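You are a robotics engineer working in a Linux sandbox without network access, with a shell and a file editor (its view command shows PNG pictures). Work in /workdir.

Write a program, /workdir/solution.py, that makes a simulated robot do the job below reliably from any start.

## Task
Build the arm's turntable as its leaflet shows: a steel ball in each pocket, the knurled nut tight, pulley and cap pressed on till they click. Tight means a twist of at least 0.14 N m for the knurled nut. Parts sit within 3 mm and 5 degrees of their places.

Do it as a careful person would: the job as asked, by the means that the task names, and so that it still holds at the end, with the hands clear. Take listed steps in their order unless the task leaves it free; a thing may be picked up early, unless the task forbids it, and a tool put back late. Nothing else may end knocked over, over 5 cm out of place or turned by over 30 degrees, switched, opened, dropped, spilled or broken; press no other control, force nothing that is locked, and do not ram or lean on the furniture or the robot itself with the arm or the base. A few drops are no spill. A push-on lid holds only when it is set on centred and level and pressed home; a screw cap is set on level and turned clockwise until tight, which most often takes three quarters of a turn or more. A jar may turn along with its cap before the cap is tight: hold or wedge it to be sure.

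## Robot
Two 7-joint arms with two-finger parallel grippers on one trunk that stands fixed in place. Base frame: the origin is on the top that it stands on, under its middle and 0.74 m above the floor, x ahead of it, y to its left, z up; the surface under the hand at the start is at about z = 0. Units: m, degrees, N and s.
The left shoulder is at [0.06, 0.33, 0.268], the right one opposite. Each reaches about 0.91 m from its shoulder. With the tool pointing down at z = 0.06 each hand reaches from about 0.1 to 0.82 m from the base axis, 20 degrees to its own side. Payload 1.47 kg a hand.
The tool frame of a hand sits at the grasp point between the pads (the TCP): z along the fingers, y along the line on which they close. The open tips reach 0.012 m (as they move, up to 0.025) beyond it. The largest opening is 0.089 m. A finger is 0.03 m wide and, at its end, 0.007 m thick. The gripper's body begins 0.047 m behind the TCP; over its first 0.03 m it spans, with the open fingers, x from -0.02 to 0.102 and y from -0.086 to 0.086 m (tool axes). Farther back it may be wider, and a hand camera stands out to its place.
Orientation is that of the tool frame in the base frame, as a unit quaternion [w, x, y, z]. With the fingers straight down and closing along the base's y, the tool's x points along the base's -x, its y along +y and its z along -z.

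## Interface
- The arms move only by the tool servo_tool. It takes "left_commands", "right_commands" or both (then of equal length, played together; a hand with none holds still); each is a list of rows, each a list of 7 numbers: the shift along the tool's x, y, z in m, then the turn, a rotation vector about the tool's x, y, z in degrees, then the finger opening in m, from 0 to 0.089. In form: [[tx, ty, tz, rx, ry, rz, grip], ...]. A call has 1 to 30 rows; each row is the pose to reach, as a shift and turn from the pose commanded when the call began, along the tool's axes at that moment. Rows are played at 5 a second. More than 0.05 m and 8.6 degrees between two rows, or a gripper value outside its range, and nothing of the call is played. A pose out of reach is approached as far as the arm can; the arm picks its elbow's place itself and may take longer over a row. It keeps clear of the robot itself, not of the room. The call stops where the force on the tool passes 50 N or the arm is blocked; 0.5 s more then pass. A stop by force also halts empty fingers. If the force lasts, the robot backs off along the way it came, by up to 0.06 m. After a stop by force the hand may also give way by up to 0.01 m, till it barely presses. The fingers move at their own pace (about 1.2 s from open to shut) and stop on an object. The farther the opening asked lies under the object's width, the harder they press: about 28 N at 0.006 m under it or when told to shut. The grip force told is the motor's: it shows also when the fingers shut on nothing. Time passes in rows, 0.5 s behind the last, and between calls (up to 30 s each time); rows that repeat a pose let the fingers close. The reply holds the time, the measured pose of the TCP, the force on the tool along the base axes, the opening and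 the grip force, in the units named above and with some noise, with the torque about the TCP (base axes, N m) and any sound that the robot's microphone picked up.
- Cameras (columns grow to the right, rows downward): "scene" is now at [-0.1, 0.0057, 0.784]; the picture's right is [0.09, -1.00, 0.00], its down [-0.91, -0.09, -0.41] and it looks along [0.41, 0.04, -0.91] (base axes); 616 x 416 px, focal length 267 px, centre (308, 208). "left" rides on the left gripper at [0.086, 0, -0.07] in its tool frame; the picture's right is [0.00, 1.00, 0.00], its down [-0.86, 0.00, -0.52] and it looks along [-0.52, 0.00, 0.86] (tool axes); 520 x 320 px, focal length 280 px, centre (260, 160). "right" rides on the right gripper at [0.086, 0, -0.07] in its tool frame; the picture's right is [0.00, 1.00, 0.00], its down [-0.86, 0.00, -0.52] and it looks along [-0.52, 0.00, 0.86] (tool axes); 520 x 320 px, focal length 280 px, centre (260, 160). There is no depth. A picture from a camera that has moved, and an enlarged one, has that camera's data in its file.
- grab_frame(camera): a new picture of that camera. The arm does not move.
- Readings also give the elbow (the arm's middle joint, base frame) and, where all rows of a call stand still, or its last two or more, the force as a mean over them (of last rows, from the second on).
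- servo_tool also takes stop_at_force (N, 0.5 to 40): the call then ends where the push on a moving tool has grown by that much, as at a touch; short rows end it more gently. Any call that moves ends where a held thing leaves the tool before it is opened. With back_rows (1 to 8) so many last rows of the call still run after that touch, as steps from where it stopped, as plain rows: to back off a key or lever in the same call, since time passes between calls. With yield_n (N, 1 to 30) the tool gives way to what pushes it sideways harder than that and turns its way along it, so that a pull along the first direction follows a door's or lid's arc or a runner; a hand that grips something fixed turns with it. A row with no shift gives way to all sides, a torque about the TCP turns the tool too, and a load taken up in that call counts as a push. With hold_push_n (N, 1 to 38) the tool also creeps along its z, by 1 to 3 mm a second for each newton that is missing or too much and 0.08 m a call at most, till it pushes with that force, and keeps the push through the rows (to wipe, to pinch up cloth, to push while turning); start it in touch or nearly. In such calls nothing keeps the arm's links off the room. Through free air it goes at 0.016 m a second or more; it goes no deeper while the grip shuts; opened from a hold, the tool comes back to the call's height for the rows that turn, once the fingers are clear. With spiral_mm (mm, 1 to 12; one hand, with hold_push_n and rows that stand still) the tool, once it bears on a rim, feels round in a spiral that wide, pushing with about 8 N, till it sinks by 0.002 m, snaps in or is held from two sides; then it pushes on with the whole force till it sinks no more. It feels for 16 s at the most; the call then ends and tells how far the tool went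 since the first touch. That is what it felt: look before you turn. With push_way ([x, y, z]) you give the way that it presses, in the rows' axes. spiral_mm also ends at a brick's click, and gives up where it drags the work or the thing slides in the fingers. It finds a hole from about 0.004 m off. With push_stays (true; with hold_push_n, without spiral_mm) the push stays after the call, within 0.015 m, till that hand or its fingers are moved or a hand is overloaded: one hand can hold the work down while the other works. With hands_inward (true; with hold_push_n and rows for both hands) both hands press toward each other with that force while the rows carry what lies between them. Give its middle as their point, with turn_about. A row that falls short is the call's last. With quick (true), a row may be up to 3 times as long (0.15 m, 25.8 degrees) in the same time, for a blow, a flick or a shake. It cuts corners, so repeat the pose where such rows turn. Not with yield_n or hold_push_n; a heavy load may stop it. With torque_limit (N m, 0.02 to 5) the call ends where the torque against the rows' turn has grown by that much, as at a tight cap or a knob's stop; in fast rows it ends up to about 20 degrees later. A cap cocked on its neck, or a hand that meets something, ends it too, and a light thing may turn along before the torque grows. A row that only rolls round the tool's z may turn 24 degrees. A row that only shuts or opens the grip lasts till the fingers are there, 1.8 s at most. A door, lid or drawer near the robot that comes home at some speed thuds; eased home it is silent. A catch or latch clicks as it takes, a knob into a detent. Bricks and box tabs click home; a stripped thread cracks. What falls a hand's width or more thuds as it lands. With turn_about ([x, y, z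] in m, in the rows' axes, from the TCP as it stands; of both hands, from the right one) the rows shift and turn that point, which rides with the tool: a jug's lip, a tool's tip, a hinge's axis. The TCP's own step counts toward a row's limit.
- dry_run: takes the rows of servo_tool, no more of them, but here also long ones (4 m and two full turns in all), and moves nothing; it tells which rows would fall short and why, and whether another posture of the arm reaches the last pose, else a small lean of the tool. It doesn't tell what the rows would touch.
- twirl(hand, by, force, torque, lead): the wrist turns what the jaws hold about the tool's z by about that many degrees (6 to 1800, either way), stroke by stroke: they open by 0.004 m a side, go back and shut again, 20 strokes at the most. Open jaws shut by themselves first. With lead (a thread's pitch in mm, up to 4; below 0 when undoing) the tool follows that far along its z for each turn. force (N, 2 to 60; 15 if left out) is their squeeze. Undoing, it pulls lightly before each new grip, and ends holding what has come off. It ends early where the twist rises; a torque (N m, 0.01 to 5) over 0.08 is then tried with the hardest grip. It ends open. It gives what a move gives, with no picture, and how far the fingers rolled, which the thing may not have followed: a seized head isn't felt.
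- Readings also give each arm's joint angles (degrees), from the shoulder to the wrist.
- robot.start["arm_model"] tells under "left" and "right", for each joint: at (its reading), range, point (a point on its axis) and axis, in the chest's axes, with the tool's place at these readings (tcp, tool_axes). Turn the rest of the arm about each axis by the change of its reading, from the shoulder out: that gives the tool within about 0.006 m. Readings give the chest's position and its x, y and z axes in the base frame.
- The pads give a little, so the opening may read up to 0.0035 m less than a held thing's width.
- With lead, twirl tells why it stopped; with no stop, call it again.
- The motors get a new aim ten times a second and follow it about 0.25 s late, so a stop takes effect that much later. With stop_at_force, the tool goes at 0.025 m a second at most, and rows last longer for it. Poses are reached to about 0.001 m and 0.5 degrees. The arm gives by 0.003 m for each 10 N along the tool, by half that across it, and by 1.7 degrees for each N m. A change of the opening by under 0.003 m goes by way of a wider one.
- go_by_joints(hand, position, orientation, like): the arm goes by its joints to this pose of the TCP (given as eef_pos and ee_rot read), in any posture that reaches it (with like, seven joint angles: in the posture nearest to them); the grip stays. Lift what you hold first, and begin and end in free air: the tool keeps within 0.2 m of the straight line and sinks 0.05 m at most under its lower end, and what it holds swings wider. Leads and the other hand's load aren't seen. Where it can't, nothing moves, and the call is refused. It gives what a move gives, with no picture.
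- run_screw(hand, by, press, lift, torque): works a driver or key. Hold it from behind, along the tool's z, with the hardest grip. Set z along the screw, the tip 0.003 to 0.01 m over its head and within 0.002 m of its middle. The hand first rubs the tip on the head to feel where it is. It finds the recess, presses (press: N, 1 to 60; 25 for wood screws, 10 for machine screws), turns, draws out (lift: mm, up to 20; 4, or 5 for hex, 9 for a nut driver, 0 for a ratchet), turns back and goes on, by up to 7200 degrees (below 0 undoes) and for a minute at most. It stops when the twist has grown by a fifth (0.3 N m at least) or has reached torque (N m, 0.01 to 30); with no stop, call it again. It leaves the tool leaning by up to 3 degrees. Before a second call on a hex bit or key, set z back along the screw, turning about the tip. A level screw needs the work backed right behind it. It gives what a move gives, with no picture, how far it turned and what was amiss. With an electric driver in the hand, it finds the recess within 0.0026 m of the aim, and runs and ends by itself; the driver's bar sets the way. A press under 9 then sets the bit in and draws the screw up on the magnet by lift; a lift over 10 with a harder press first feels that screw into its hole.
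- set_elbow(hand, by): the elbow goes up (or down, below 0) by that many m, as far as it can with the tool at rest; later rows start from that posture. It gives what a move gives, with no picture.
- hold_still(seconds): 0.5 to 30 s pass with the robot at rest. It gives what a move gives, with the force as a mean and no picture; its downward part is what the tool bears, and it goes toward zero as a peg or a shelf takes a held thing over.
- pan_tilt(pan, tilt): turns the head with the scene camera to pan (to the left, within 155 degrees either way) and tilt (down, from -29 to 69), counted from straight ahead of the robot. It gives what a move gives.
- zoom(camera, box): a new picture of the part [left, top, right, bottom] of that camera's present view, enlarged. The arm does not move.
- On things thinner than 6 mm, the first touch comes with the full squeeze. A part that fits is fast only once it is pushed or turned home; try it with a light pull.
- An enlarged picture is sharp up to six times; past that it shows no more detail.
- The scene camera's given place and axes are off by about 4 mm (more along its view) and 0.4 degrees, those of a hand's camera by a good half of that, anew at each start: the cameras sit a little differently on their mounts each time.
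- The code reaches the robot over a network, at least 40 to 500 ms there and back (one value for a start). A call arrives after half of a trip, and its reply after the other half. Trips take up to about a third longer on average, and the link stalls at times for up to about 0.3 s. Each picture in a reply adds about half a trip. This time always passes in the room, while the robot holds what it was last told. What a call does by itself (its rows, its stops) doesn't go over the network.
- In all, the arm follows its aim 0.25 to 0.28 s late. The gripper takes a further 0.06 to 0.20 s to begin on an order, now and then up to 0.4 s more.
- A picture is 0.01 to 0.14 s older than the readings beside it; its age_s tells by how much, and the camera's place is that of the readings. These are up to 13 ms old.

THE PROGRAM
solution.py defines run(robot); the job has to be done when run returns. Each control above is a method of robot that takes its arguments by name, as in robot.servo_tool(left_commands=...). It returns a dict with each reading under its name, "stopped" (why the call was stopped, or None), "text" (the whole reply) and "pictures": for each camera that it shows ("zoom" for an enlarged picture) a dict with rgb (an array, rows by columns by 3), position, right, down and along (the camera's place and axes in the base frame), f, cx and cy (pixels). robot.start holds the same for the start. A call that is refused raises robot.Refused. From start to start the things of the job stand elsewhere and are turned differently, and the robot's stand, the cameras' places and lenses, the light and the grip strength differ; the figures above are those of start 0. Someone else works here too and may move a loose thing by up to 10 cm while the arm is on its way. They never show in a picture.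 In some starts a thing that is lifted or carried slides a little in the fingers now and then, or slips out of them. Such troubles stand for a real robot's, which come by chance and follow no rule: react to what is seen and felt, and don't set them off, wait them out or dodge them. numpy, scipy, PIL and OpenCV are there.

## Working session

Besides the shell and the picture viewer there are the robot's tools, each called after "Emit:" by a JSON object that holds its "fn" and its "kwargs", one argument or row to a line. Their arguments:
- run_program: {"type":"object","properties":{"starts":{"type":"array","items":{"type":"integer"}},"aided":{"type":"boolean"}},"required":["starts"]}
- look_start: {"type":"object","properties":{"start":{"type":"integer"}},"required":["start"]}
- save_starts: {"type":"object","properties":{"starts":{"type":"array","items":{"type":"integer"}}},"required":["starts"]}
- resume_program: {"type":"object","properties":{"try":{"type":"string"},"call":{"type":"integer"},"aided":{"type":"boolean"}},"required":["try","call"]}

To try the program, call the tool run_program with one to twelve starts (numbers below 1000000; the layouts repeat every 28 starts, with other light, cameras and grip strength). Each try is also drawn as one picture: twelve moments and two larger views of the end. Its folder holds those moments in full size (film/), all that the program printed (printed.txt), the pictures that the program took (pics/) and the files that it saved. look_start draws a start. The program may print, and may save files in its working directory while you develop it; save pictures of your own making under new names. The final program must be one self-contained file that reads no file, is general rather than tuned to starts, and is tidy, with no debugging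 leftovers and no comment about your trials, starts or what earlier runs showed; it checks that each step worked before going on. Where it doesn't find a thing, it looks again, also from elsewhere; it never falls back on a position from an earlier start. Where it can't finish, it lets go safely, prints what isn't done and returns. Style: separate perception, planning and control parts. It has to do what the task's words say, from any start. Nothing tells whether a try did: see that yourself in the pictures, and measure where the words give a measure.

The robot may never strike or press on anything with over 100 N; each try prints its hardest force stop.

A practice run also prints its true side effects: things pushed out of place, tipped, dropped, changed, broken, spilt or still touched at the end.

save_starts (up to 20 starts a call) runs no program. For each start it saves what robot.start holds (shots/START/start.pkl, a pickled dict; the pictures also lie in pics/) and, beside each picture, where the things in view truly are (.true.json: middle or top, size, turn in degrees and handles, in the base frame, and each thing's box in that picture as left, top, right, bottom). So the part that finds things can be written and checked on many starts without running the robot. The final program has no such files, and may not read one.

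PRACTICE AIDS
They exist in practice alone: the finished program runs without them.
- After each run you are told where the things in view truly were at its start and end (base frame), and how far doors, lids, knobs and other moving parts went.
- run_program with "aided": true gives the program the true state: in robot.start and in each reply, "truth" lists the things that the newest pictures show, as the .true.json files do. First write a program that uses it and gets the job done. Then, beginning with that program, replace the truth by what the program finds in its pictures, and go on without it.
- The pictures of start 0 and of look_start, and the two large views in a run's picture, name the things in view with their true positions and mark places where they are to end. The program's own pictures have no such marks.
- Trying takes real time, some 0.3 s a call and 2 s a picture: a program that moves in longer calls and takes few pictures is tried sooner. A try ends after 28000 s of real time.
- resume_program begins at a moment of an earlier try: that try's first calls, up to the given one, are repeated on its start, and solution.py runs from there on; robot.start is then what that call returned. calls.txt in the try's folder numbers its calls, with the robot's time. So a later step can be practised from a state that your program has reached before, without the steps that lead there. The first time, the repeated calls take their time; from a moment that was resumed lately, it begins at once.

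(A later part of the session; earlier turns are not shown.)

```bash
cd /workdir; head -c 29500 src/40_planning.py
```

```text
# ---------------------------------------------------------------- planning

CAMERA_MOUNT = Pose(np.array([0.0857, 0.0, -0.0695]),
                    Rotation.from_euler('YZ', [-31.13, 90], degrees=True).as_matrix())
WIDEST = 0.089
FINGER_CORNER = 0.014
HOVER, STANDOFF = 0.11, 0.04
PITCH_RANGE = (-55, 30)   # within which the gripper's body clears the table
YAWS = np.arange(0, 360, 15)
BACKDROP_ROWS = np.arange(-1.2, 1.2, 0.02)
BACKDROP_LEAN = np.radians(30)
ROBOT_CYLINDERS = np.array([   # x, y, radius, top: the mast and the arms' columns
    (0.0, 0.0, 0.05, 0.06), (0.05, 0.0, 0.032, 0.11), (-0.01, 0.0, 0.035, 0.25), (-0.045, 0.0, 0.04, 0.5),
    (-0.085, 0.0, 0.045, 0.85), (0.06, 0.33, 0.07, 0.03), (0.06, -0.33, 0.07, 0.03),
    (0.06, 0.33, 0.06, 0.34), (0.06, -0.33, 0.06, 0.34)])
MAST_CYLINDERS = ROBOT_CYLINDERS[:5]


class Kinematics:
    """Forward and closed-form inverse kinematics of one arm; angles in radians."""

    def __init__(self, model, chest):
        self.axes = unit(model['axis'])
        self.points = np.array(model['point']) + chest
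        self.low, self.high = np.radians(model['range']).T
        turns, shifts = self.links(-np.radians(model['at']))
        self.axes = turned(turns, self.axes)
        self.points = turned(turns, self.points) + shifts
        told = Pose(np.array(model['tcp']) + chest, from_rotvec(to_rotvec(np.array(model['tool_axes']).T)))
        self.tool = Pose(shifts[6], turns[6]) @ told
        self.shoulder = self.points[1]

    def links(self, q):
        """Turn (..., 7, 3, 3) and shift (..., 7, 3) of each link from its zero place."""
        turn, shift, turns, shifts = np.eye(3), np.zeros(3), [], []
        for i in range(7):
            joint = rotation(self.axes[i], q[..., i])
            shift = shift + turned(turn, self.points[i] - joint @ self.points[i])
            turn = turn @ joint
            turns.append(turn)
            shifts.append(shift)
        return np.stack(turns, -3), np.stack(shifts, -2)

    def forward(self, q):
        turns, shifts = self.links(q)
        return Pose(shifts[6], turns[6]) @ self.tool

    def joints(self, q):
        """The places (..., 4, 3) of the shoulder, the elbow and the two wrist joints."""
        turns, shifts = self.links(q)
        return (turned(turns, self.points) + shifts)[..., [1, 3, 4, 6], :]

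    def inverse(self, pose):
        """All postures (n, 7) that reach a pose, sampled along the last joint."""
        a, shoulder, elbow, wrist = self.axes, self.shoulder, self.points[3], self.points[4]
        q7 = np.tile(np.arange(self.low[6], self.high[6], np.radians(3)), 4)
        swing_side = np.repeat([1, -1, 1, -1], len(q7) // 4)
        lift_side = np.repeat([1, 1, -1, -1], len(q7) // 4)
        hand = pose @ self.tool.inverse()
        link6 = hand.axes @ rotation(a[6], -q7)
        reach = hand.place(self.points[6]) + link6 @ (wrist - self.points[6]) - shoulder
        upper, fore = shoulder - elbow, wrist - elbow
        bend = (upper @ upper + fore @ fore - dot(reach, reach)) / (2 * norm(upper) * norm(fore))
        q4 = angle_about(a[3], fore, upper) % (2 * np.pi) - np.arccos(np.clip(bend, -1, 1))
        joint4 = rotation(a[3], q4)
        line, straight = unit(reach), unit(joint4 @ fore - upper)
        pivot = unit(np.cross(straight, line))
        aim = rotation(pivot, angle_about(pivot, straight, line))
        axis5, axis6 = turned(aim, joint4 @ a[4]), link6 @ a[5]
        fixed = dot(line, axis5) * dot(line, axis6)
        cosine, sine = dot(axis5, axis6) - fixed, dot(np.cross(line, axis5), axis6)
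        lean = -fixed / np.maximum(np.hypot(cosine, sine), 1e-9)
        link3 = rotation(line, np.arctan2(sine, cosine) + swing_side * np.arccos(np.clip(lean, -1, 1))) @ aim
        axis2 = unit(np.cross(a[0], link3 @ a[2])) * lift_side[:, None]
        q1 = angle_about(a[0], a[1], axis2)
        q2 = angle_about(axis2, rotation(a[0], q1) @ a[2], link3 @ a[2])
        q3 = angle_about(link3 @ a[2], axis2, link3 @ a[1])
        link4 = link3 @ joint4
        q5 = angle_about(link4 @ a[4], link4 @ a[5], axis6)
        q6 = angle_about(axis6, link4 @ a[4], link6 @ a[4])
        q = np.stack([q1, q2, q3, q4, q5, q6, q7], -1)
        return q[(abs(bend) < 1) & (abs(lean) < 1) & np.all((q > self.low) & (q < self.high), -1)]

    def posture(self, pose, near):
        """The easiest posture for a pose, with the elbow up and the wrist not flipped, and its cost; inf if none."""
        q = self.inverse(pose)
        q = q[(abs(q[:, 2]) < 1.9) & (abs(q[:, 4]) < 1.9) & (q[:, 5] > 0.05)]
        if not len(q):
            return None, np.inf
        joints = self.joints(q)
        swing = dot(joints[:, 1] - self.shoulder, unit(np.cross(UP, joints[:, 3] - self.shoulder)))
        cost = 0.3 * (q[:, 2] ** 2 + q[:, 4] ** 2) + 20 * swing ** 2 + 0.25 * abs(q - near).max(1)
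        cost += np.sum(ramp(np.minimum(q - self.low, self.high - q), 0.3, 0.0) ** 2, 1) * 3
        links = joints[:, :-1] + np.linspace(0, 1, 6)[:, None, None, None] * np.diff(joints, axis=1)
        cost += 3 * ramp(q[:, 3], 0.7, 0.2) + 10 * ramp(cylinder_gap(links, MAST_CYLINDERS).min((0, 2)), 0.12, 0.05)
        gripper = pose.place([[0.0, 0.0, 0.0], [0.05, 0.0, -0.06], [0.0, 0.0, -0.2]])
        cost += 6 * ramp(apart(gripper, self.shoulder * [1, -1, 1]).min(), 0.23, 0.17)
        return q[cost.argmin()], float(cost.min())

    def resting(self, place, near):
        """The posture that has the hand upright at a place, with its last joint in the middle of its range."""
        return self.posture(Pose(place, hand_axes(self.bearing(place) + 180)), near)[0]

    def bearing(self, point):
        """The direction from the shoulder to a point, in degrees."""
        return np.degrees(np.arctan2(*(point - self.shoulder)[1::-1]))


def fingertip(opening):
    """How far the fingertips, which swing on their links, reach beyond the TCP."""
    return np.sqrt(0.055 ** 2 - (opening / 2 - 0.009035) ** 2) - 0.02974


def hand_boxes(opening):
    """The gripper as (corner, opposite corner, spacing of test points, comfortable gap), in the tool frame."""
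    y, z = opening / 2, fingertip(opening)
    finger = [((-0.015, y, z - 0.012), (0.015, y + 0.007, z), 0.004, 0.004),
              ((-0.016, y, z - 0.04), (0.016, y + 0.007, z - 0.012), 0.009, 0.006),
              ((-0.009, y + 0.007, z - 0.04), (0.009, y + 0.014, z - 0.006), 0.008, 0.004),
              ((-0.012, y + 0.002, z - 0.045), (0.012, y + 0.028, z - 0.032), 0.012, 0.008),
              ((-0.012, y + 0.002, z - 0.065), (0.012, y + 0.05, z - 0.045), 0.012, 0.012)]
    return [(np.multiply(low, (1, side, 1)), np.multiply(high, (1, side, 1)), spacing, gap)
            for side in (1, -1) for low, high, spacing, gap in finger] + [
        (np.array([-0.02, -0.086, -0.077]), np.array([0.102, 0.086, -0.047]), 0.016, 0.015),
        (np.array([-0.04, -0.04, -0.25]), np.array([0.04, 0.04, -0.1]), 0.04, 0.03)]


@lru_cache(maxsize=32)
def hand_points(opening):
    """Test points on the gripper, each with the gap that is comfortable for it."""
    rows = []
    for low, high, spacing, gap in hand_boxes(opening):
        ticks = (np.linspace(a, b, int(np.ceil(abs(b - a) / spacing)) + 1) for a, b in zip(low, high))
        rows += [(*point, gap) for point in product(*ticks)]
    return np.array(rows)


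def part_solids(part, pose, margin=0.001):
    """The corner points of each cylinder of a part."""
    return [pose.place(circle(radius + margin, np.array([[0], [top + margin]]), round_angles(20)).reshape(-1, 3))
            for radius, top in part.body]


def part_cylinders(part, foot):
    return [(foot[0], foot[1], radius, foot[2] + top) for radius, top in part.body]


def cylinder_gap(points, cylinders):
    """Distance from each point to the nearest of upright cylinders (x, y, radius, top); below 0 inside one."""
    beside = np.hypot(points[..., :1] - cylinders[:, 0], points[..., 1:2] - cylinders[:, 1]) - cylinders[:, 2]
    above = points[..., 2:] - cylinders[:, 3]
    return np.where((beside > 0) & (above > 0), np.hypot(beside, above), np.maximum(beside, above)).min(-1)


@dataclass
class Obstacles:
    """Upright cylinders, the table, and the backdrop that leans back from a line on the table."""
    cylinders: np.ndarray
    front: np.ndarray

    def crowding(self, pose, points):
        """0 where the test points have room at a pose, 1 where one touches, more where it is inside something."""
        places, comfort = pose.place(points[:, :3]), points[:, 3]
        near = self.cylinders[apart(self.cylinders, pose.position) < self.cylinders[:, 2] + 0.2]
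        gaps = places[:, 2] + 0.002
        if len(near):
            gaps = np.minimum(gaps, cylinder_gap(places, near))
        front = np.interp(places[:, 1], BACKDROP_ROWS, ndimage.minimum_filter1d(self.front, 3))
        behind = (front - places[:, 0]) * np.cos(BACKDROP_LEAN) + places[:, 2] * np.sin(BACKDROP_LEAN)
        behind = np.minimum(behind, self.front.max() - places[:, 0])
        return max(0.0, np.max(1 - gaps / comfort), np.max(1 - behind / np.maximum(2 * comfort, 0.015)))


@dataclass(frozen=True, eq=False)
class Grip:
    """How a part sits in a hand: the hand's pitch for setting it down, and the part's middle in the tool frame."""
    part: Part
    pitch: float
    middle: np.ndarray
    lean: np.ndarray = field(default_factory=UP.copy)   # the part's axis at that pitch, with the hand at yaw 0
    endwise: bool = False                               # the pads bear on its ends

    @property
    def width(self):
        return self.part.height if self.endwise else self.part.width

    def hand(self, foot, yaw):
        """The pose of the hand that has the part resting on a place."""
        axes = hand_axes(yaw, self.pitch)
        return Pose(foot + self.part.depth(self.lean) * UP - axes @ self.middle, axes)

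    def held(self, hand):
        """The pose of the part in a hand."""
        axes = hand.axes @ hand_axes(0, self.pitch).T @ tilting_to(self.lean)
        return Pose(hand.place(self.middle) - self.part.height / 2 * axes[:, 2], axes)

    def seen_at(self, foot, hand):
        """This grip with the part where it was seen to be."""
        return replace(self, middle=hand.local(foot + self.part.height / 2 * self.held(hand).axes[:, 2]))

    def points(self):
        """Test points on the hand and on what it holds."""
        radii, heights = self.part.body[0, :, None, None] * [[[0.3], [0.65], [1], [1]], [[0], [0], [0], [1]]]
        rims = self.held(Pose(np.zeros(3))).place(circle(radii, heights, round_angles(24)).reshape(-1, 3))
        return np.vstack([hand_points(self.width), np.column_stack([rims, np.full(len(rims), 0.012)])])


def middle_in_hand(width, pitch, along, below):
    """A part's middle in the tool frame, if the line of the fingertips passes so far below it, that far off centre."""
    return np.array([along, 0.0, fingertip(width)]) + below * hand_axes(0, pitch)[2]


def corner_drop(pitch, along):
    """How much lower a corner of the fingertips is than a point on their line."""
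    return abs(np.sin(np.radians(pitch))) * (FINGER_CORNER - np.sign(pitch) * along)


def grips(part):
    """Ways to grip a part, with their costs: upright, off centre, or pitched with a corner of the fingers."""
    ways = [(0, 0.0, 0.0), (0, 0.008, 0.5), (0, -0.008, 0.5)]
    corner = 0.011 if part is WASHER else 0.008
    ways += [(pitch, np.sign(pitch) * corner, cost) for pitch, cost in ((12, 0.9), (-12, 0.9), (21, 1.4), (-21, 1.4), (30, 2.2))]
    for pitch, along, cost in ways:
        tips = max(part.tips, corner_drop(pitch, along) + max(part.tips - 0.002, 0))
        yield Grip(part, pitch, middle_in_hand(part.width, pitch, along, part.height / 2 - tips)), cost


def plain_grasps(thing):
    """Hand pose, cost, yaw and grip of each way to take a thing that is more or less upright."""
    frame = Pose(thing.foot, tilting_to(thing.axis))
    for (grip, cost), yaw in product(grips(thing.part), YAWS):
        yield frame @ grip.hand(np.zeros(3), yaw), cost + 2 * needs_fresh_grip(thing, grip), yaw, grip


def righting_grasps(thing):
    """The same for a thing on its side or upside down: to pitch it until it tips the right way, or just to move it."""
    part, tilt, depth = thing.part, tilt_of(thing.axis), thing.part.depth(thing.axis)
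    turn = min(tilt - 35, 70)
    yaws = YAWS if tilt > 179 else np.degrees(np.arctan2(*thing.axis[1::-1])) + 90 * np.arange(4)
    for yaw, pitch, change, along, tips in product(yaws, (-45, -30, -15, 0, 15, 30), (-turn, turn, 0),
                                                   (0, 0.008, -0.008), (0.003, 0.007)):
        axes, endwise = hand_axes(yaw, pitch), change == 0
        lean = hand_axes(0, pitch + change) @ axes.T @ thing.axis
        below = min(depth - max(tips, corner_drop(pitch, along) + 0.002), 0.008)
        grip = Grip(part, pitch + change, None, lean, endwise)
        grip = replace(grip, middle=middle_in_hand(grip.width, pitch, along, below))
        serves = abs(lean[1]) > 0.95 if endwise else tilt_of(lean) < tilt - turn + 1
        if serves and below > 0 and PITCH_RANGE[0] - 1 < grip.pitch < PITCH_RANGE[1] + 1:
            if grip.hand(np.zeros(3), 0).place(hand_points(grip.width)[:, :3])[:, 2].min() > -0.004:
                cost = 5 * endwise + abs(pitch) / 20 + 60 * abs(along) + ramp(below, 0.005, 0)
                yield Pose(thing.middle - axes @ grip.middle, axes), cost, yaw, grip


def needs_fresh_grip(thing, grip):
    """The nut has to turn about the tool's axis, and the thin washer has to lie level and deep between the pads."""
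    if thing.part is NUT:
        return bool(grip.pitch or norm(grip.middle[:2]) > 0.0025)
    return thing.part is WASHER and bool(grip.pitch or thing.foot[2] > 0)


def approach_opening(grip):
    return grip.width + (0.006 if grip.part is WASHER else 0.01)


@dataclass
class Choice:
    """A pose of a hand that is on offer, its test points, and what the planner found out about it."""
    pose: Pose
    points: np.ndarray
    cost: float
    yaw: float = 0.0
    grip: Grip = None
    crowding: float = None
    posture: np.ndarray = None


def best_choice(kinematics, joints, choices, obstacles, approached=False):
    """The best choice in reach by room and posture, or None. If it is approached, the posture is for hovering."""
    queue = sorted((choice.cost, number, choice) for number, choice in enumerate(choices))
    while queue:
        _, number, choice = heappop(queue)
        if choice.posture is not None:
            return choice
        if choice.crowding is None:
            choice.crowding = obstacles.crowding(choice.pose, choice.points)
            choice.cost += 3 * choice.crowding ** 2 + 6 * (choice.crowding > 1)
        elif approached and any(obstacles.crowding(choice.pose.backed(by), choice.points) > 0.8 for by in (STANDOFF, HOVER)):
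            continue
        else:
            choice.posture, effort = kinematics.posture(choice.pose, joints)
            if approached and effort < np.inf:
                choice.posture, effort_behind = kinematics.posture(choice.pose.backed(HOVER), joints)
                effort = max(effort, effort_behind)
            choice.cost += effort
        if choice.cost < 30:
            heappush(queue, (choice.cost, number, choice))
    return None


def degrees_apart(a, b, period=360):
    return abs((a - b + period / 2) % period - period / 2)


def grasp_choices(thing):
    """Grasps for a thing, dearer where the like has been tried before."""
    for pose, cost, yaw, grip in righting_grasps(thing) if tilt_of(thing.axis) > 50 else plain_grasps(thing):
        tries = sum(degrees_apart(yaw, tried, 180) < 25 for tried in thing.tried_yaws)
        yield Choice(pose, hand_points(approach_opening(grip)), cost + 2 * tries, yaw, grip)


def placing_choices(grip, foot):
    """Poses that set a held part down; a ball can be turned any way."""
    for pitch, yaw in product((0, 12, 24) if grip.part is BALL else (grip.pitch,), YAWS):
        way = replace(grip, pitch=pitch)
        yield Choice(way.hand(foot, yaw), hand_points(grip.width + 0.006), pitch / 15, yaw, way)


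def viewing_choices(target, distance, points, wished_yaw=None, wished_pitch=0):
    """Poses from which the camera sees a target clear of the fingers."""
    sight = np.array([-np.sin(np.radians(20)), 0.0, np.cos(np.radians(20))])
    for pitch, yaw in product((-15, 0, 15), YAWS):
        axes = hand_axes(yaw, pitch)
        cost = abs(pitch - wished_pitch) / 15 + (0 if wished_yaw is None else degrees_apart(yaw, wished_yaw) / 25)
        yield Choice(Pose(target - axes @ (CAMERA_MOUNT.position + distance * sight), axes), points, cost, yaw)


def joint_route(kinematics, start, goal, points, obstacles, depth=3):
    """Postures to go through, so that straight moves of the joints neither stray, sink far, nor hit anything."""
    poses = [kinematics.forward(start + share * (goal - start)) for share in np.linspace(0, 1, 21)]
    crowding = [obstacles.crowding(pose, points) for pose in poses]
    places = np.array([pose.position for pose in poses])
    sinking = min(places[0, 2], places[-1, 2]) - places[:, 2].min()
    via = None
    if depth and (max(crowding) > max(0.05, crowding[0], crowding[-1]) or sinking > 0.025):
        into_the_open = [np.clip(0.36 - places[10, 0], -0.08, 0.08), 0, max(0.06, sinking + 0.05)]
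        via, _ = kinematics.posture(poses[10].shifted(into_the_open), (start + goal) / 2)
    if via is None and depth and norm(places - np.linspace(places[0], places[-1], 21)).max() > 0.15:
        via = (start + goal) / 2
    if via is None:
        return [goal]
    return (joint_route(kinematics, start, via, points, obstacles, depth - 1)
            + joint_route(kinematics, via, goal, points, obstacles, depth - 1))


def carrying_routes(kinematics, start, goal, points, obstacles):
    """Clear routes of poses, as low as may be, that turn the wrist the way its joint allows."""
    (yaw, pitch), (goal_yaw, goal_pitch) = yaw_and_pitch(start.axes), yaw_and_pitch(goal.axes)
    bearing, goal_bearing = kinematics.bearing(start.position), kinematics.bearing(goal.position)
    turn = (goal_yaw - goal_bearing) % 360 - (yaw - bearing) % 360 + goal_bearing - bearing
    if degrees_apart(yaw, goal_yaw) < 20:
        turn = (goal_yaw - yaw + 180) % 360 - 180
    bearable = np.clip(max(obstacles.crowding(end, points) for end in (start, goal)), 0.05, 0.6)
    lowest = min(start.position[2], goal.position[2])
    for bulge, lift in ((0.0, 0.0), (0.08, 0.0), (0.16, 0.0), (-0.08, 0.0), (0.0, 0.09), (0.16, 0.09)):
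        length = apart(start.position, goal.position) + 2 * abs(bulge)
        route = []
        for share in np.linspace(0, 1, int(max(length / 0.02, abs(turn) / 5, abs(goal_pitch - pitch) / 4)) + 2):
            place = at_height(start.toward(goal, share).position, 0) + [bulge * np.sin(np.pi * share), 0, 0]
            done = ramp(share, 0.2, 0.8) if bulge else share
            pose = Pose(place, hand_axes(yaw + done * turn, pitch + done * (goal_pitch - pitch)))
            raised = (pose.raised(z) for z in np.arange(lowest + lift, 0.3, 0.012))
            route.append(next((pose for pose in raised if obstacles.crowding(pose, points) <= bearable), None))
            if route[-1] is None:
                break
        else:
            heights = ndimage.maximum_filter1d([pose.position[2] for pose in route], 3)
            yield [Pose(at_height(pose.position, z), pose.axes) for pose, z in zip(route, heights)] + [goal]


class Bench:
    """What is known of the table: the loose parts, the backdrop, and the turntable with what is on it."""

    def __init__(self, middle):
        self.turntable, self.mounted = middle, []
        self.pockets, self.filled = round_angles(POCKETS), np.zeros(POCKETS, bool)
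        self.things, self.studs, self.lost, self.taken, self.misses = [], [], [], [], []
        self.upset = {}   # the parts that may no longer stand upright, with the places where they were handled
        self.front = np.full(len(BACKDROP_ROWS), 0.65)
        self.looks = []

    def seat(self, part):
        return self.turntable + part.seat * UP

    def pocket(self, index):
        return self.turntable + circle(POCKET_CIRCLE, BALL.seat, self.pockets[index])

    def landmark(self):
        """The large part by which the turntable is best seen."""
        return next((part for part in (PLATTER, CAGE) if part in self.mounted), BASE)

    def assembled(self):
        balls = [Thing(BALL, self.pocket(index)) for index in np.flatnonzero(self.filled)]
        return [Thing(part, self.seat(part)) for part in self.mounted if part is not BALL] + balls

    def top(self):
        return max(thing.foot[2] + thing.part.height for thing in self.assembled())

    def supports(self, part):
        """The cylinders that a part may lie on."""
        others = self.assembled() + self.studs + [other for other in self.things if other.belief > 0.8 and not other.stray
                                                  and (other.part is not part or part is BALL)]
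        return np.array([cylinder for other in others for cylinder in part_cylinders(other.part, other.foot)
                         if part.radius < 0.02 or cylinder[2] > 0.06])

    def settle(self, thing):
        """An upright thing seen at a rough height, set on the surface that it seems to lie on."""
        solid, foot = self.supports(thing.part), thing.foot
        tops = np.append(0.0, solid[apart(solid, foot) < solid[:, 2] + thing.part.radius, 3])
        nearest = tops[abs(tops - foot[2]).argmin()]
        height = nearest if abs(nearest - foot[2]) < (0.004 if len(tops) > 1 else 0.009) else foot[2]
        return replace(thing, foot=at_height(foot, height), stray=bool(height > TRAY_RING.height))

    def may_be_stray_ball(self, thing):
        """Whether a ball can lie there, other than in a pocket."""
        return (cylinder_gap(thing.middle, self.supports(BALL)) > 0.005 and thing.foot[2] < 0.035
                and apart(thing.foot, self.turntable) > 0.028
                and min(apart(thing.foot, self.pocket(index)) for index in range(POCKETS)) > 0.009)

    def recognise(self, views, part, place, half):
        """The best match for a part that lies anyhow in a square round a place."""
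        if apart(place, self.turntable) < half and (height := height_on_spindle(views, part, self.turntable)):
            return Thing(part, at_height(self.turntable, height), stray=True)

        def match(near):
            level = np.array([-np.inf, -np.inf, near[2] + min(part.radius, 0.02)])
            overhanging = [np.maximum(solid, level) for solid in self.fixed_solids() if solid[:, 2].max() > level[2]]
            thing = locate([view.without(overhanging) for view in views], part, near)
            return thing if self.may_lie_at(part, thing.middle) else replace(thing, score=0.0)

        seeds = [*filter(partial(self.may_lie_at, part), lumps(views, part, place, half, np.arange(0.002, 0.12, 0.006))), place]
        thing = max(map(match, seeds[:5]), key=lambda thing: thing.score)
        thing = max(thing, match(thing.foot + part.waist * thing.axis), key=lambda thing: thing.score)
        return self.settle(thing) if thing.axis[2] == 1 else thing

    def may_lie_at(self, part, middle):
        """Whether a tumbled part can be there: near where it was handled, before the backdrop, not in the turntable."""
        discs = [cylinder for thing in self.assembled() for cylinder in part_cylinders(thing.part, thing.foot)
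                 if cylinder[2] > 0.02]
        return (apart([self.turntable, *self.upset.get(part, [])], middle).min() < 0.27
                and 0 < middle[0] < np.interp(middle[1], BACKDROP_ROWS, self.front) + 0.01
                and cylinder_gap(middle, np.array(discs)) > -0.003)

    def adopt(self, found):
        """Take a thing that has been looked over for the only one of its kind."""
        same = [thing for thing in self.things if thing.part is found.part and apart(thing.foot, found.foot) < 0.01]
        found = replace(found, score=1.0, examined=True, tried_yaws=[yaw for thing in same for yaw in thing.tried_yaws],
                        tried_arms=[arm for thing in same for arm in thing.tried_arms])
        self.things = [thing for thing in self.things if thing.part is not found.part] + [found]
        return found

    def take(self, taken):
        """Strike off a thing that a hand has gripped, and its look-alikes if there is only one of its kind."""
        self.things = [thing for thing in self.things
                       if thing is not taken and (thing.part is not taken.part or thing.part is BALL)]
        self.taken.append(taken)

    def obstacles(self, but=None, turntable=True):
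        things = [thing for thing in self.things if thing is not but] + self.studs + (self.assembled() if turntable else [])
        cylinders = [cylinder for thing in things for cylinder in part_cylinders(thing.part, thing.foot)]
        return Obstacles(np.array([*ROBOT_CYLINDERS, *cylinders]), self.front)

    def fixed_solids(self):
        """The corner points of what hides loose parts: the turntable, the mast and the columns."""
        solids = [solid for thing in self.assembled() for solid in part_solids(thing.part, Pose(thing.foot), 0.003)]
        return solids + [[x, y, 0] + circle(radius, np.array([[0], [min(top, 0.3)]]), round_angles(16)).reshape(-1, 3)
                         for x, y, radius, top in ROBOT_CYLINDERS]

    def note(self, view, centre, half, close):
        """Take in the loose parts that a view shows. A close view also overrules what was seen before."""
        view, centre = view.without(self.fixed_solids()), at_height(centre, 0)
        studs = tray_studs(view, centre, half) if close else []
        self.studs = studs + [old for old in self.studs if all(apart(old.foot, new.foot) > 0.02 for new in studs)]
        found = detect(view, centre, half, [part for part in ORDER if part not in self.mounted])
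        earlier = [old for old in self.things if not old.stray]
        found += self.tumbled_things(view, centre, half, found + earlier)
        in_plain_sight = [old for old in earlier if close and np.all(abs(old.foot - centre)[:2] < half - 0.005)
                          and view.sees(old.foot + circle(old.part.radius + 0.008, 0, round_angles(12))).mean() > 0.7]
        for thing in found:
            if on_tray(view, thing):
                thing.foot = seen_higher(view.pose.position, thing, TRAY_TOP)
            there = [old for old in earlier if apart(old.foot, thing.foot) < thing.part.radius + 0.005]
            same = min((old for old in there if old.part is thing.part), default=None,
                       key=lambda old: apart(old.foot, thing.foot))
            if same:
                earlier.remove(same)
                same.foot = thing.foot if close or thing.score > same.score else same.foot
                same.score = thing.score if same in in_plain_sight else max(same.score, thing.score)
            elif all(old in in_plain_sight or old.score < thing.score for old in there):
                self.things.append(thing)
        self.things = [thing for thing in self.things if thing not in earlier or thing not in in_plain_sight]
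        self.looks.append((view.sees(self.cells()) & np.all(abs(self.cells() - centre)[:, :2] < half, 1)) * (1 + close))

    def tumbled_things(self, view, centre, half, known):
        """What a view shows that may be a tumbled part, where nothing better is known."""
        known, found = [thing for thing in known if thing.score > 0.895], []
        for part in self.upset.keys() - {BALL, *self.mounted}:
            places = [place for place in lumps([view], part, centre, half, [part.height / 2]) if self.may_lie_at(part, place)
                      and all(apart(place, thing.foot) > thing.part.radius + 0.005 for thing in known)]
            found += [Thing(part, at_height(place, 0), min(locate([view], part, place).score, 0.89)) for place in places[:4]]
        return [thing for thing in found if thing.score > 0.55]

    def doubt(self, thing):
        """Put a thing at the back of the queue, and remember to look at it again."""
        thing.doubts += 1
        self.lost.append(thing)

    def next_lead(self, part, only_strays=False):
        """Take the latest thing of a kind off the list of those to be looked for."""
        lead = next((thing for thing in reversed(self.lost) if thing.part is part and thing.stray >= only_strays), None)
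        self.lost = [thing for thing in self.lost if thing is not lead]
        return lead

    def candidates(self, part, least):
        """The things that are believed to be of a kind, the least troublesome first."""
        def trouble(thing):
            return (4 * ramp(thing.belief, 0.9, 0.5) + apart(thing.foot, self.turntable) + 0.5 * len(thing.tried_arms)
                    - thing.stray - thing.examined)
        return sorted((thing for thing in self.things if thing.part is part and thing.belief >= least), key=trouble)

    def cells(self, spacing=0.05):
        """A grid over the work area."""
        return np.array([(x, self.turntable[1] + y, 0.0)
                         for x, y in product(np.arange(0.05, 0.61, spacing), np.arange(-0.45, 0.46, spacing))])

    def least_seen(self):
        """The middle of the patch of the work area that has been looked at least."""
```

```bash
cd /workdir; tail -c +29501 src/40_planning.py; cat src/50_control.py
```

```text
        cells = self.cells()
        unseen = 0.3 ** sum(self.looks, np.zeros(len(cells))) * (cylinder_gap(cells, ROBOT_CYLINDERS) > 0.01)
        unseen *= (apart(cells, self.turntable) > 0.08) * (cells[:, 0] < np.interp(cells[:, 1], BACKDROP_ROWS, self.front))
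        unseen *= ramp(apart(cells, self.turntable), 0.7, 0.3)
        return cells[np.argmax((apart(cells[:, None], cells) < 0.13) @ unseen)]

    def free_spots(self, view, part, hand):
        """Places to set a part down, the handiest first: where a view shows bare table, or a part was taken from."""
        cylinders = self.obstacles().cylinders
        patch = circle((part.radius + 0.012) * np.array([[0.3], [0.65], [1]]), 0, round_angles(20)).reshape(-1, 3)

        def bother(spot):
            return (apart(spot, hand) + 3 * ramp(apart(spot, self.turntable), 0.2, 0.5) + ramp(spot[0], 0.2, 0.1)
                    + ramp(cylinder_gap(spot, ROBOT_CYLINDERS), 0.2, 0.1) + ramp(cylinder_gap(spot, cylinders) - part.radius, 0.06, 0))

        bare = [spot for spot in self.cells(0.025) if cylinder_gap(spot, cylinders) > part.radius + 0.025
                and view.sees(spot + patch).all() and view.mean('wood', spot + patch) > 0.93]
        vacated = [thing.foot for thing in self.taken if thing.foot[2] == 0 and thing.part.radius >= part.radius
                   and cylinder_gap(thing.foot, cylinders) > part.radius]
        return sorted(bare, key=bother)[:45:3] + sorted(vacated, key=bother)


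# ---------------------------------------------------------------- control

class Mishap(Exception):
    """A step did not come off, and may be tried again."""


class Refusal(Mishap):
    """The robot would not make a move."""


class Stuck(Exception):
    """The job cannot be finished."""


def zoom_box(camera, pose, target, radius):
    """The part of a camera's picture that shows a ball of that radius round a target."""
    size = np.array(camera['rgb'].shape[1::-1])
    local = pose.local(target)
    middle = np.array([camera['cx'], camera['cy']]) + camera['f'] * local[:2] / local[2]
    half = size * np.clip(camera['f'] * radius / local[2] / size[1], 0.085, 0.5)
    middle = np.clip(middle, half, size - half)
    return [int(round(edge)) for edge in (*(middle - half), *(middle + half))]


class Arm:
    """One arm with its gripper and camera. Its poses are in the frame that its camera has measured."""

    def __init__(self, robot, side):
        self.robot, self.side, self.readings = robot, side, robot.start
        self.kinematics = Kinematics(robot.start['arm_model'][side], np.array(robot.start['chest position']))
        self.lens = robot.start['pictures'][side]
        self.wood = None
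        self.camera_error, self.frame_error, self.reading_error = Pose(np.zeros(3)), np.zeros(3), np.zeros(3)
        self.aim, self.grip_order = self.read_pose(), WIDEST
        self.holding, self.parked, self.calibrated, self.sounds, self.knocks = None, False, False, '', 0

    def call(self, control, **arguments):
        try:
            self.readings = getattr(self.robot, control)(**arguments)
        except self.robot.Refused as refusal:
            raise Refusal(f'the {self.side} arm refused: {refusal}') from refusal
        self.sounds += str(self.readings.get('heard') or '')
        self.parked = False

    def read(self, name):
        return np.array(self.readings[f'{self.side}_{name}'])

    def read_pose(self):
        w, x, y, z = self.read('ee_rot')
        return Pose(self.read('eef_pos'), Rotation.from_quat([x, y, z, w]).as_matrix())

    @property
    def pose(self):
        return self.read_pose().shifted(-self.reading_error)

    @property
    def joints(self):
        return np.radians(self.read('joint angles'))

    @property
    def opening(self):
        return float(self.read('opening'))

    def reluctance(self):
        """The cost of using this arm rather than the other."""
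        return 0.7 * self.parked + 6 * (not self.calibrated)

    def points(self):
        return self.holding.points() if self.holding else hand_points(self.opening)

    def rows(self, poses, step):
        """The commanded pose of each row of a move through poses."""
        aims = [self.aim]
        for pose in poses:
            last, goal = aims[-1], pose.shifted(self.reading_error)
            count = int(max(norm(goal.position - last.position) / step, last.turn_to(goal) / 8.3)) + 1
            aims += [last.toward(goal, k / count) for k in range(1, count + 1)]
        return aims[1:]

    def commands(self, aims):
        rows = [[*self.aim.local(aim.position), *np.degrees(to_rotvec(self.aim.axes.T @ aim.axes)), self.grip_order]
                for aim in aims]
        return {f'{self.side}_commands': np.array(rows).tolist()}

    def reaches(self, poses):
        aims = self.rows(poses, 0.06)
        return 'fall short' not in self.robot.dry_run(**self.commands(aims[::-len(aims) // 30][::-1]))['text']

    def play(self, aims, **options):
        """Play rows, and keep track of the commanded pose that the next rows count from; tells if all went well."""
        for first in range(0, len(aims), 30):
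            batch = aims[first:first + 30]
            self.call('servo_tool', **self.commands(batch), **options)
            reached = self.read_pose()
            arrived = norm(reached.position - batch[-1].position) < 0.004 and reached.turn_to(batch[-1]) < 3
            if self.readings['stopped'] or not arrived or 'hold_push_n' in options:
                self.aim = reached
                return False
            self.aim = batch[-1].toward(reached, 0.25)
        return True

    def check_stop(self):
        """After a move through what should be free air: Mishap if it was stopped, Stuck if that keeps happening."""
        if reason := self.readings['stopped']:
            self.knocks += 'left the tool' not in reason
            if self.knocks > 2:
                raise Stuck(f'the {self.side} arm keeps meeting something')
            raise Mishap(f'the {self.side} arm was {reason}')

    def move(self, *poses, step=0.035):
        """Move through free air."""
        for _ in range(2):
            aims = self.rows(poses, step)
            if self.play(aims + aims[-1:]):
                return
            self.check_stop()
            if norm(self.pose.position - poses[-1].position) > 0.02:
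                break
            poses = poses[-1:]
        raise Mishap(f'the {self.side} hand did not get there')

    def feel_to(self, pose, force, step=0.002):
        """Move until a touch; tells whether there was one."""
        return not self.play(self.rows([pose], step), stop_at_force=force)

    def way_up(self, rise):
        """A pose so much higher: straight up, or back along the fingers where the arm would meet itself."""
        above = self.pose.raised(rise)
        return above if self.reaches([above]) else self.pose.backed(rise / -self.pose.axes[2, 2])

    def retreat(self, distance):
        """Draw the hand back along its fingers, or else upward, as far as the arm can."""
        behind = self.pose.backed(distance)
        self.play(self.rows([behind if self.reaches([behind]) else self.pose.raised(distance)], 0.02))
        self.check_stop()

    def push_down(self, force, seconds=1.0, **options):
        way = self.aim.axes.T @ -UP
        self.play([self.aim] * int(5 * seconds), hold_push_n=force, push_way=way.tolist(), **options)

    def set_fingers(self, opening):
        self.grip_order = float(np.clip(opening, 0, WIDEST))
        self.call('servo_tool', **self.commands([self.aim]))

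    def has(self, grip):
        """Whether the fingers stand as they would with that grip."""
        return -0.0045 < self.opening - grip.width < 0.003

    def go_by_joints(self, goal, obstacles):
        for posture in joint_route(self.kinematics, self.joints, goal, self.points(), obstacles):
            pose = self.kinematics.forward(posture)
            x, y, z, w = Rotation.from_matrix(pose.axes).as_quat().tolist()
            self.call('go_by_joints', hand=self.side, position=pose.position.tolist(), orientation=[w, x, y, z],
                      like=np.degrees(posture).tolist())
            self.aim = self.read_pose() if self.readings['stopped'] else pose
            self.check_stop()

    def travel(self, posture, obstacles):
        """Go to a posture at a safe height: directly, or else by way of the open space before the shoulder."""
        if self.pose.position[2] < 0.125:
            self.move(self.way_up(0.135 - self.pose.position[2]))
        try:
            self.go_by_joints(posture, obstacles)
        except Refusal:
            open_space = self.kinematics.shoulder * [1, 0.6, 1] + [0.32, 0, 0.05]
            self.go_by_joints(self.kinematics.resting(open_space, posture), obstacles)
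            self.go_by_joints(posture, obstacles)

    def carry(self, goals, obstacles):
        """Carry the held part to the first of some poses that it can be got to, low and straight if possible."""
        goals = [goal for goal in goals if obstacles.crowding(goal, self.points()) < 0.8]
        for goal in goals:
            for route in carrying_routes(self.kinematics, self.pose, goal, self.points(), obstacles):
                if self.reaches(route):
                    self.move(*route, step=0.02)
                    return goal
        for goal in goals:
            posture, _ = self.kinematics.posture(goal.raised(0.07), self.joints)
            if posture is not None:
                self.travel(posture, obstacles)
                self.move(goal)
                return goal
        raise Mishap(f'the {self.side} hand cannot carry it there')

    def twirl(self, **options):
        self.call('twirl', hand=self.side, **options)
        self.aim, self.grip_order = self.read_pose(), min(self.opening, WIDEST)
        return self.readings['text']

    def best(self, choices, obstacles, approached=False):
        return best_choice(self.kinematics, self.joints, choices, obstacles, approached)

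    def look(self, target=None, radius=0.0):
        """A view from the hand, enlarged on a target if one is given, with the fingers masked out."""
        if target is None or self.wood is None:
            picture = self.robot.grab_frame(camera=self.side)['pictures'][self.side]
            self.wood = commonest_chroma(picture['rgb']) if self.wood is None else self.wood
        if target is not None:
            box = zoom_box(self.lens, self.pose @ CAMERA_MOUNT, target, radius)
            picture = self.robot.zoom(camera=self.side, box=box)['pictures']['zoom']
        view = View(picture, self.wood)
        view.pose = (view.told @ self.camera_error).shifted(-self.frame_error)
        hand = (view.told @ CAMERA_MOUNT.inverse()).shifted(-self.frame_error)
        self.reading_error = self.read('eef_pos') - hand.position
        fingers = [hand.place(list(product(*zip(low, high)))) for low, high, *_ in hand_boxes(self.opening)[:-2]]
        return view.without(fingers)

    def held_solids(self):
        return part_solids(self.holding.part, self.holding.held(self.pose), 0.003) if self.holding else []

    def solids(self):
        """The corner points of the arm's links, its gripper and its load."""
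        places = [at_height(self.kinematics.shoulder, 0), *self.kinematics.joints(self.joints), self.pose.position]
        cube = 0.055 * np.array(list(product((-1, 1), repeat=3)))
        return [np.vstack([a + cube, b + cube]) for a, b in zip(places, places[1:])] + self.held_solids()


class Head:
    """The scene camera, which starts out aimed at the work."""

    def __init__(self, robot, arms):
        self.robot, self.arms, self.lens = robot, arms, robot.start['pictures']['scene']
        rows, columns = self.lens['rgb'].shape[:2]
        self.wood = commonest_chroma(self.lens['rgb'][rows // 4:3 * rows // 4, columns // 4:3 * columns // 4])
        self.pose, self.frame_error = View(self.lens, self.wood).pose, np.zeros(3)

    def aim(self):
        return self.pose.position - self.pose.axes[:, 2] * self.pose.position[2] / self.pose.axes[2, 2]

    def look(self, target, radius):
        box = zoom_box(self.lens, self.pose, target, radius)
        view = View(self.robot.zoom(camera='scene', box=box)['pictures']['zoom'], self.wood)
        view.pose = view.told.shifted(-self.frame_error)
        return view.without([solid for arm in self.arms for solid in arm.solids()])
```

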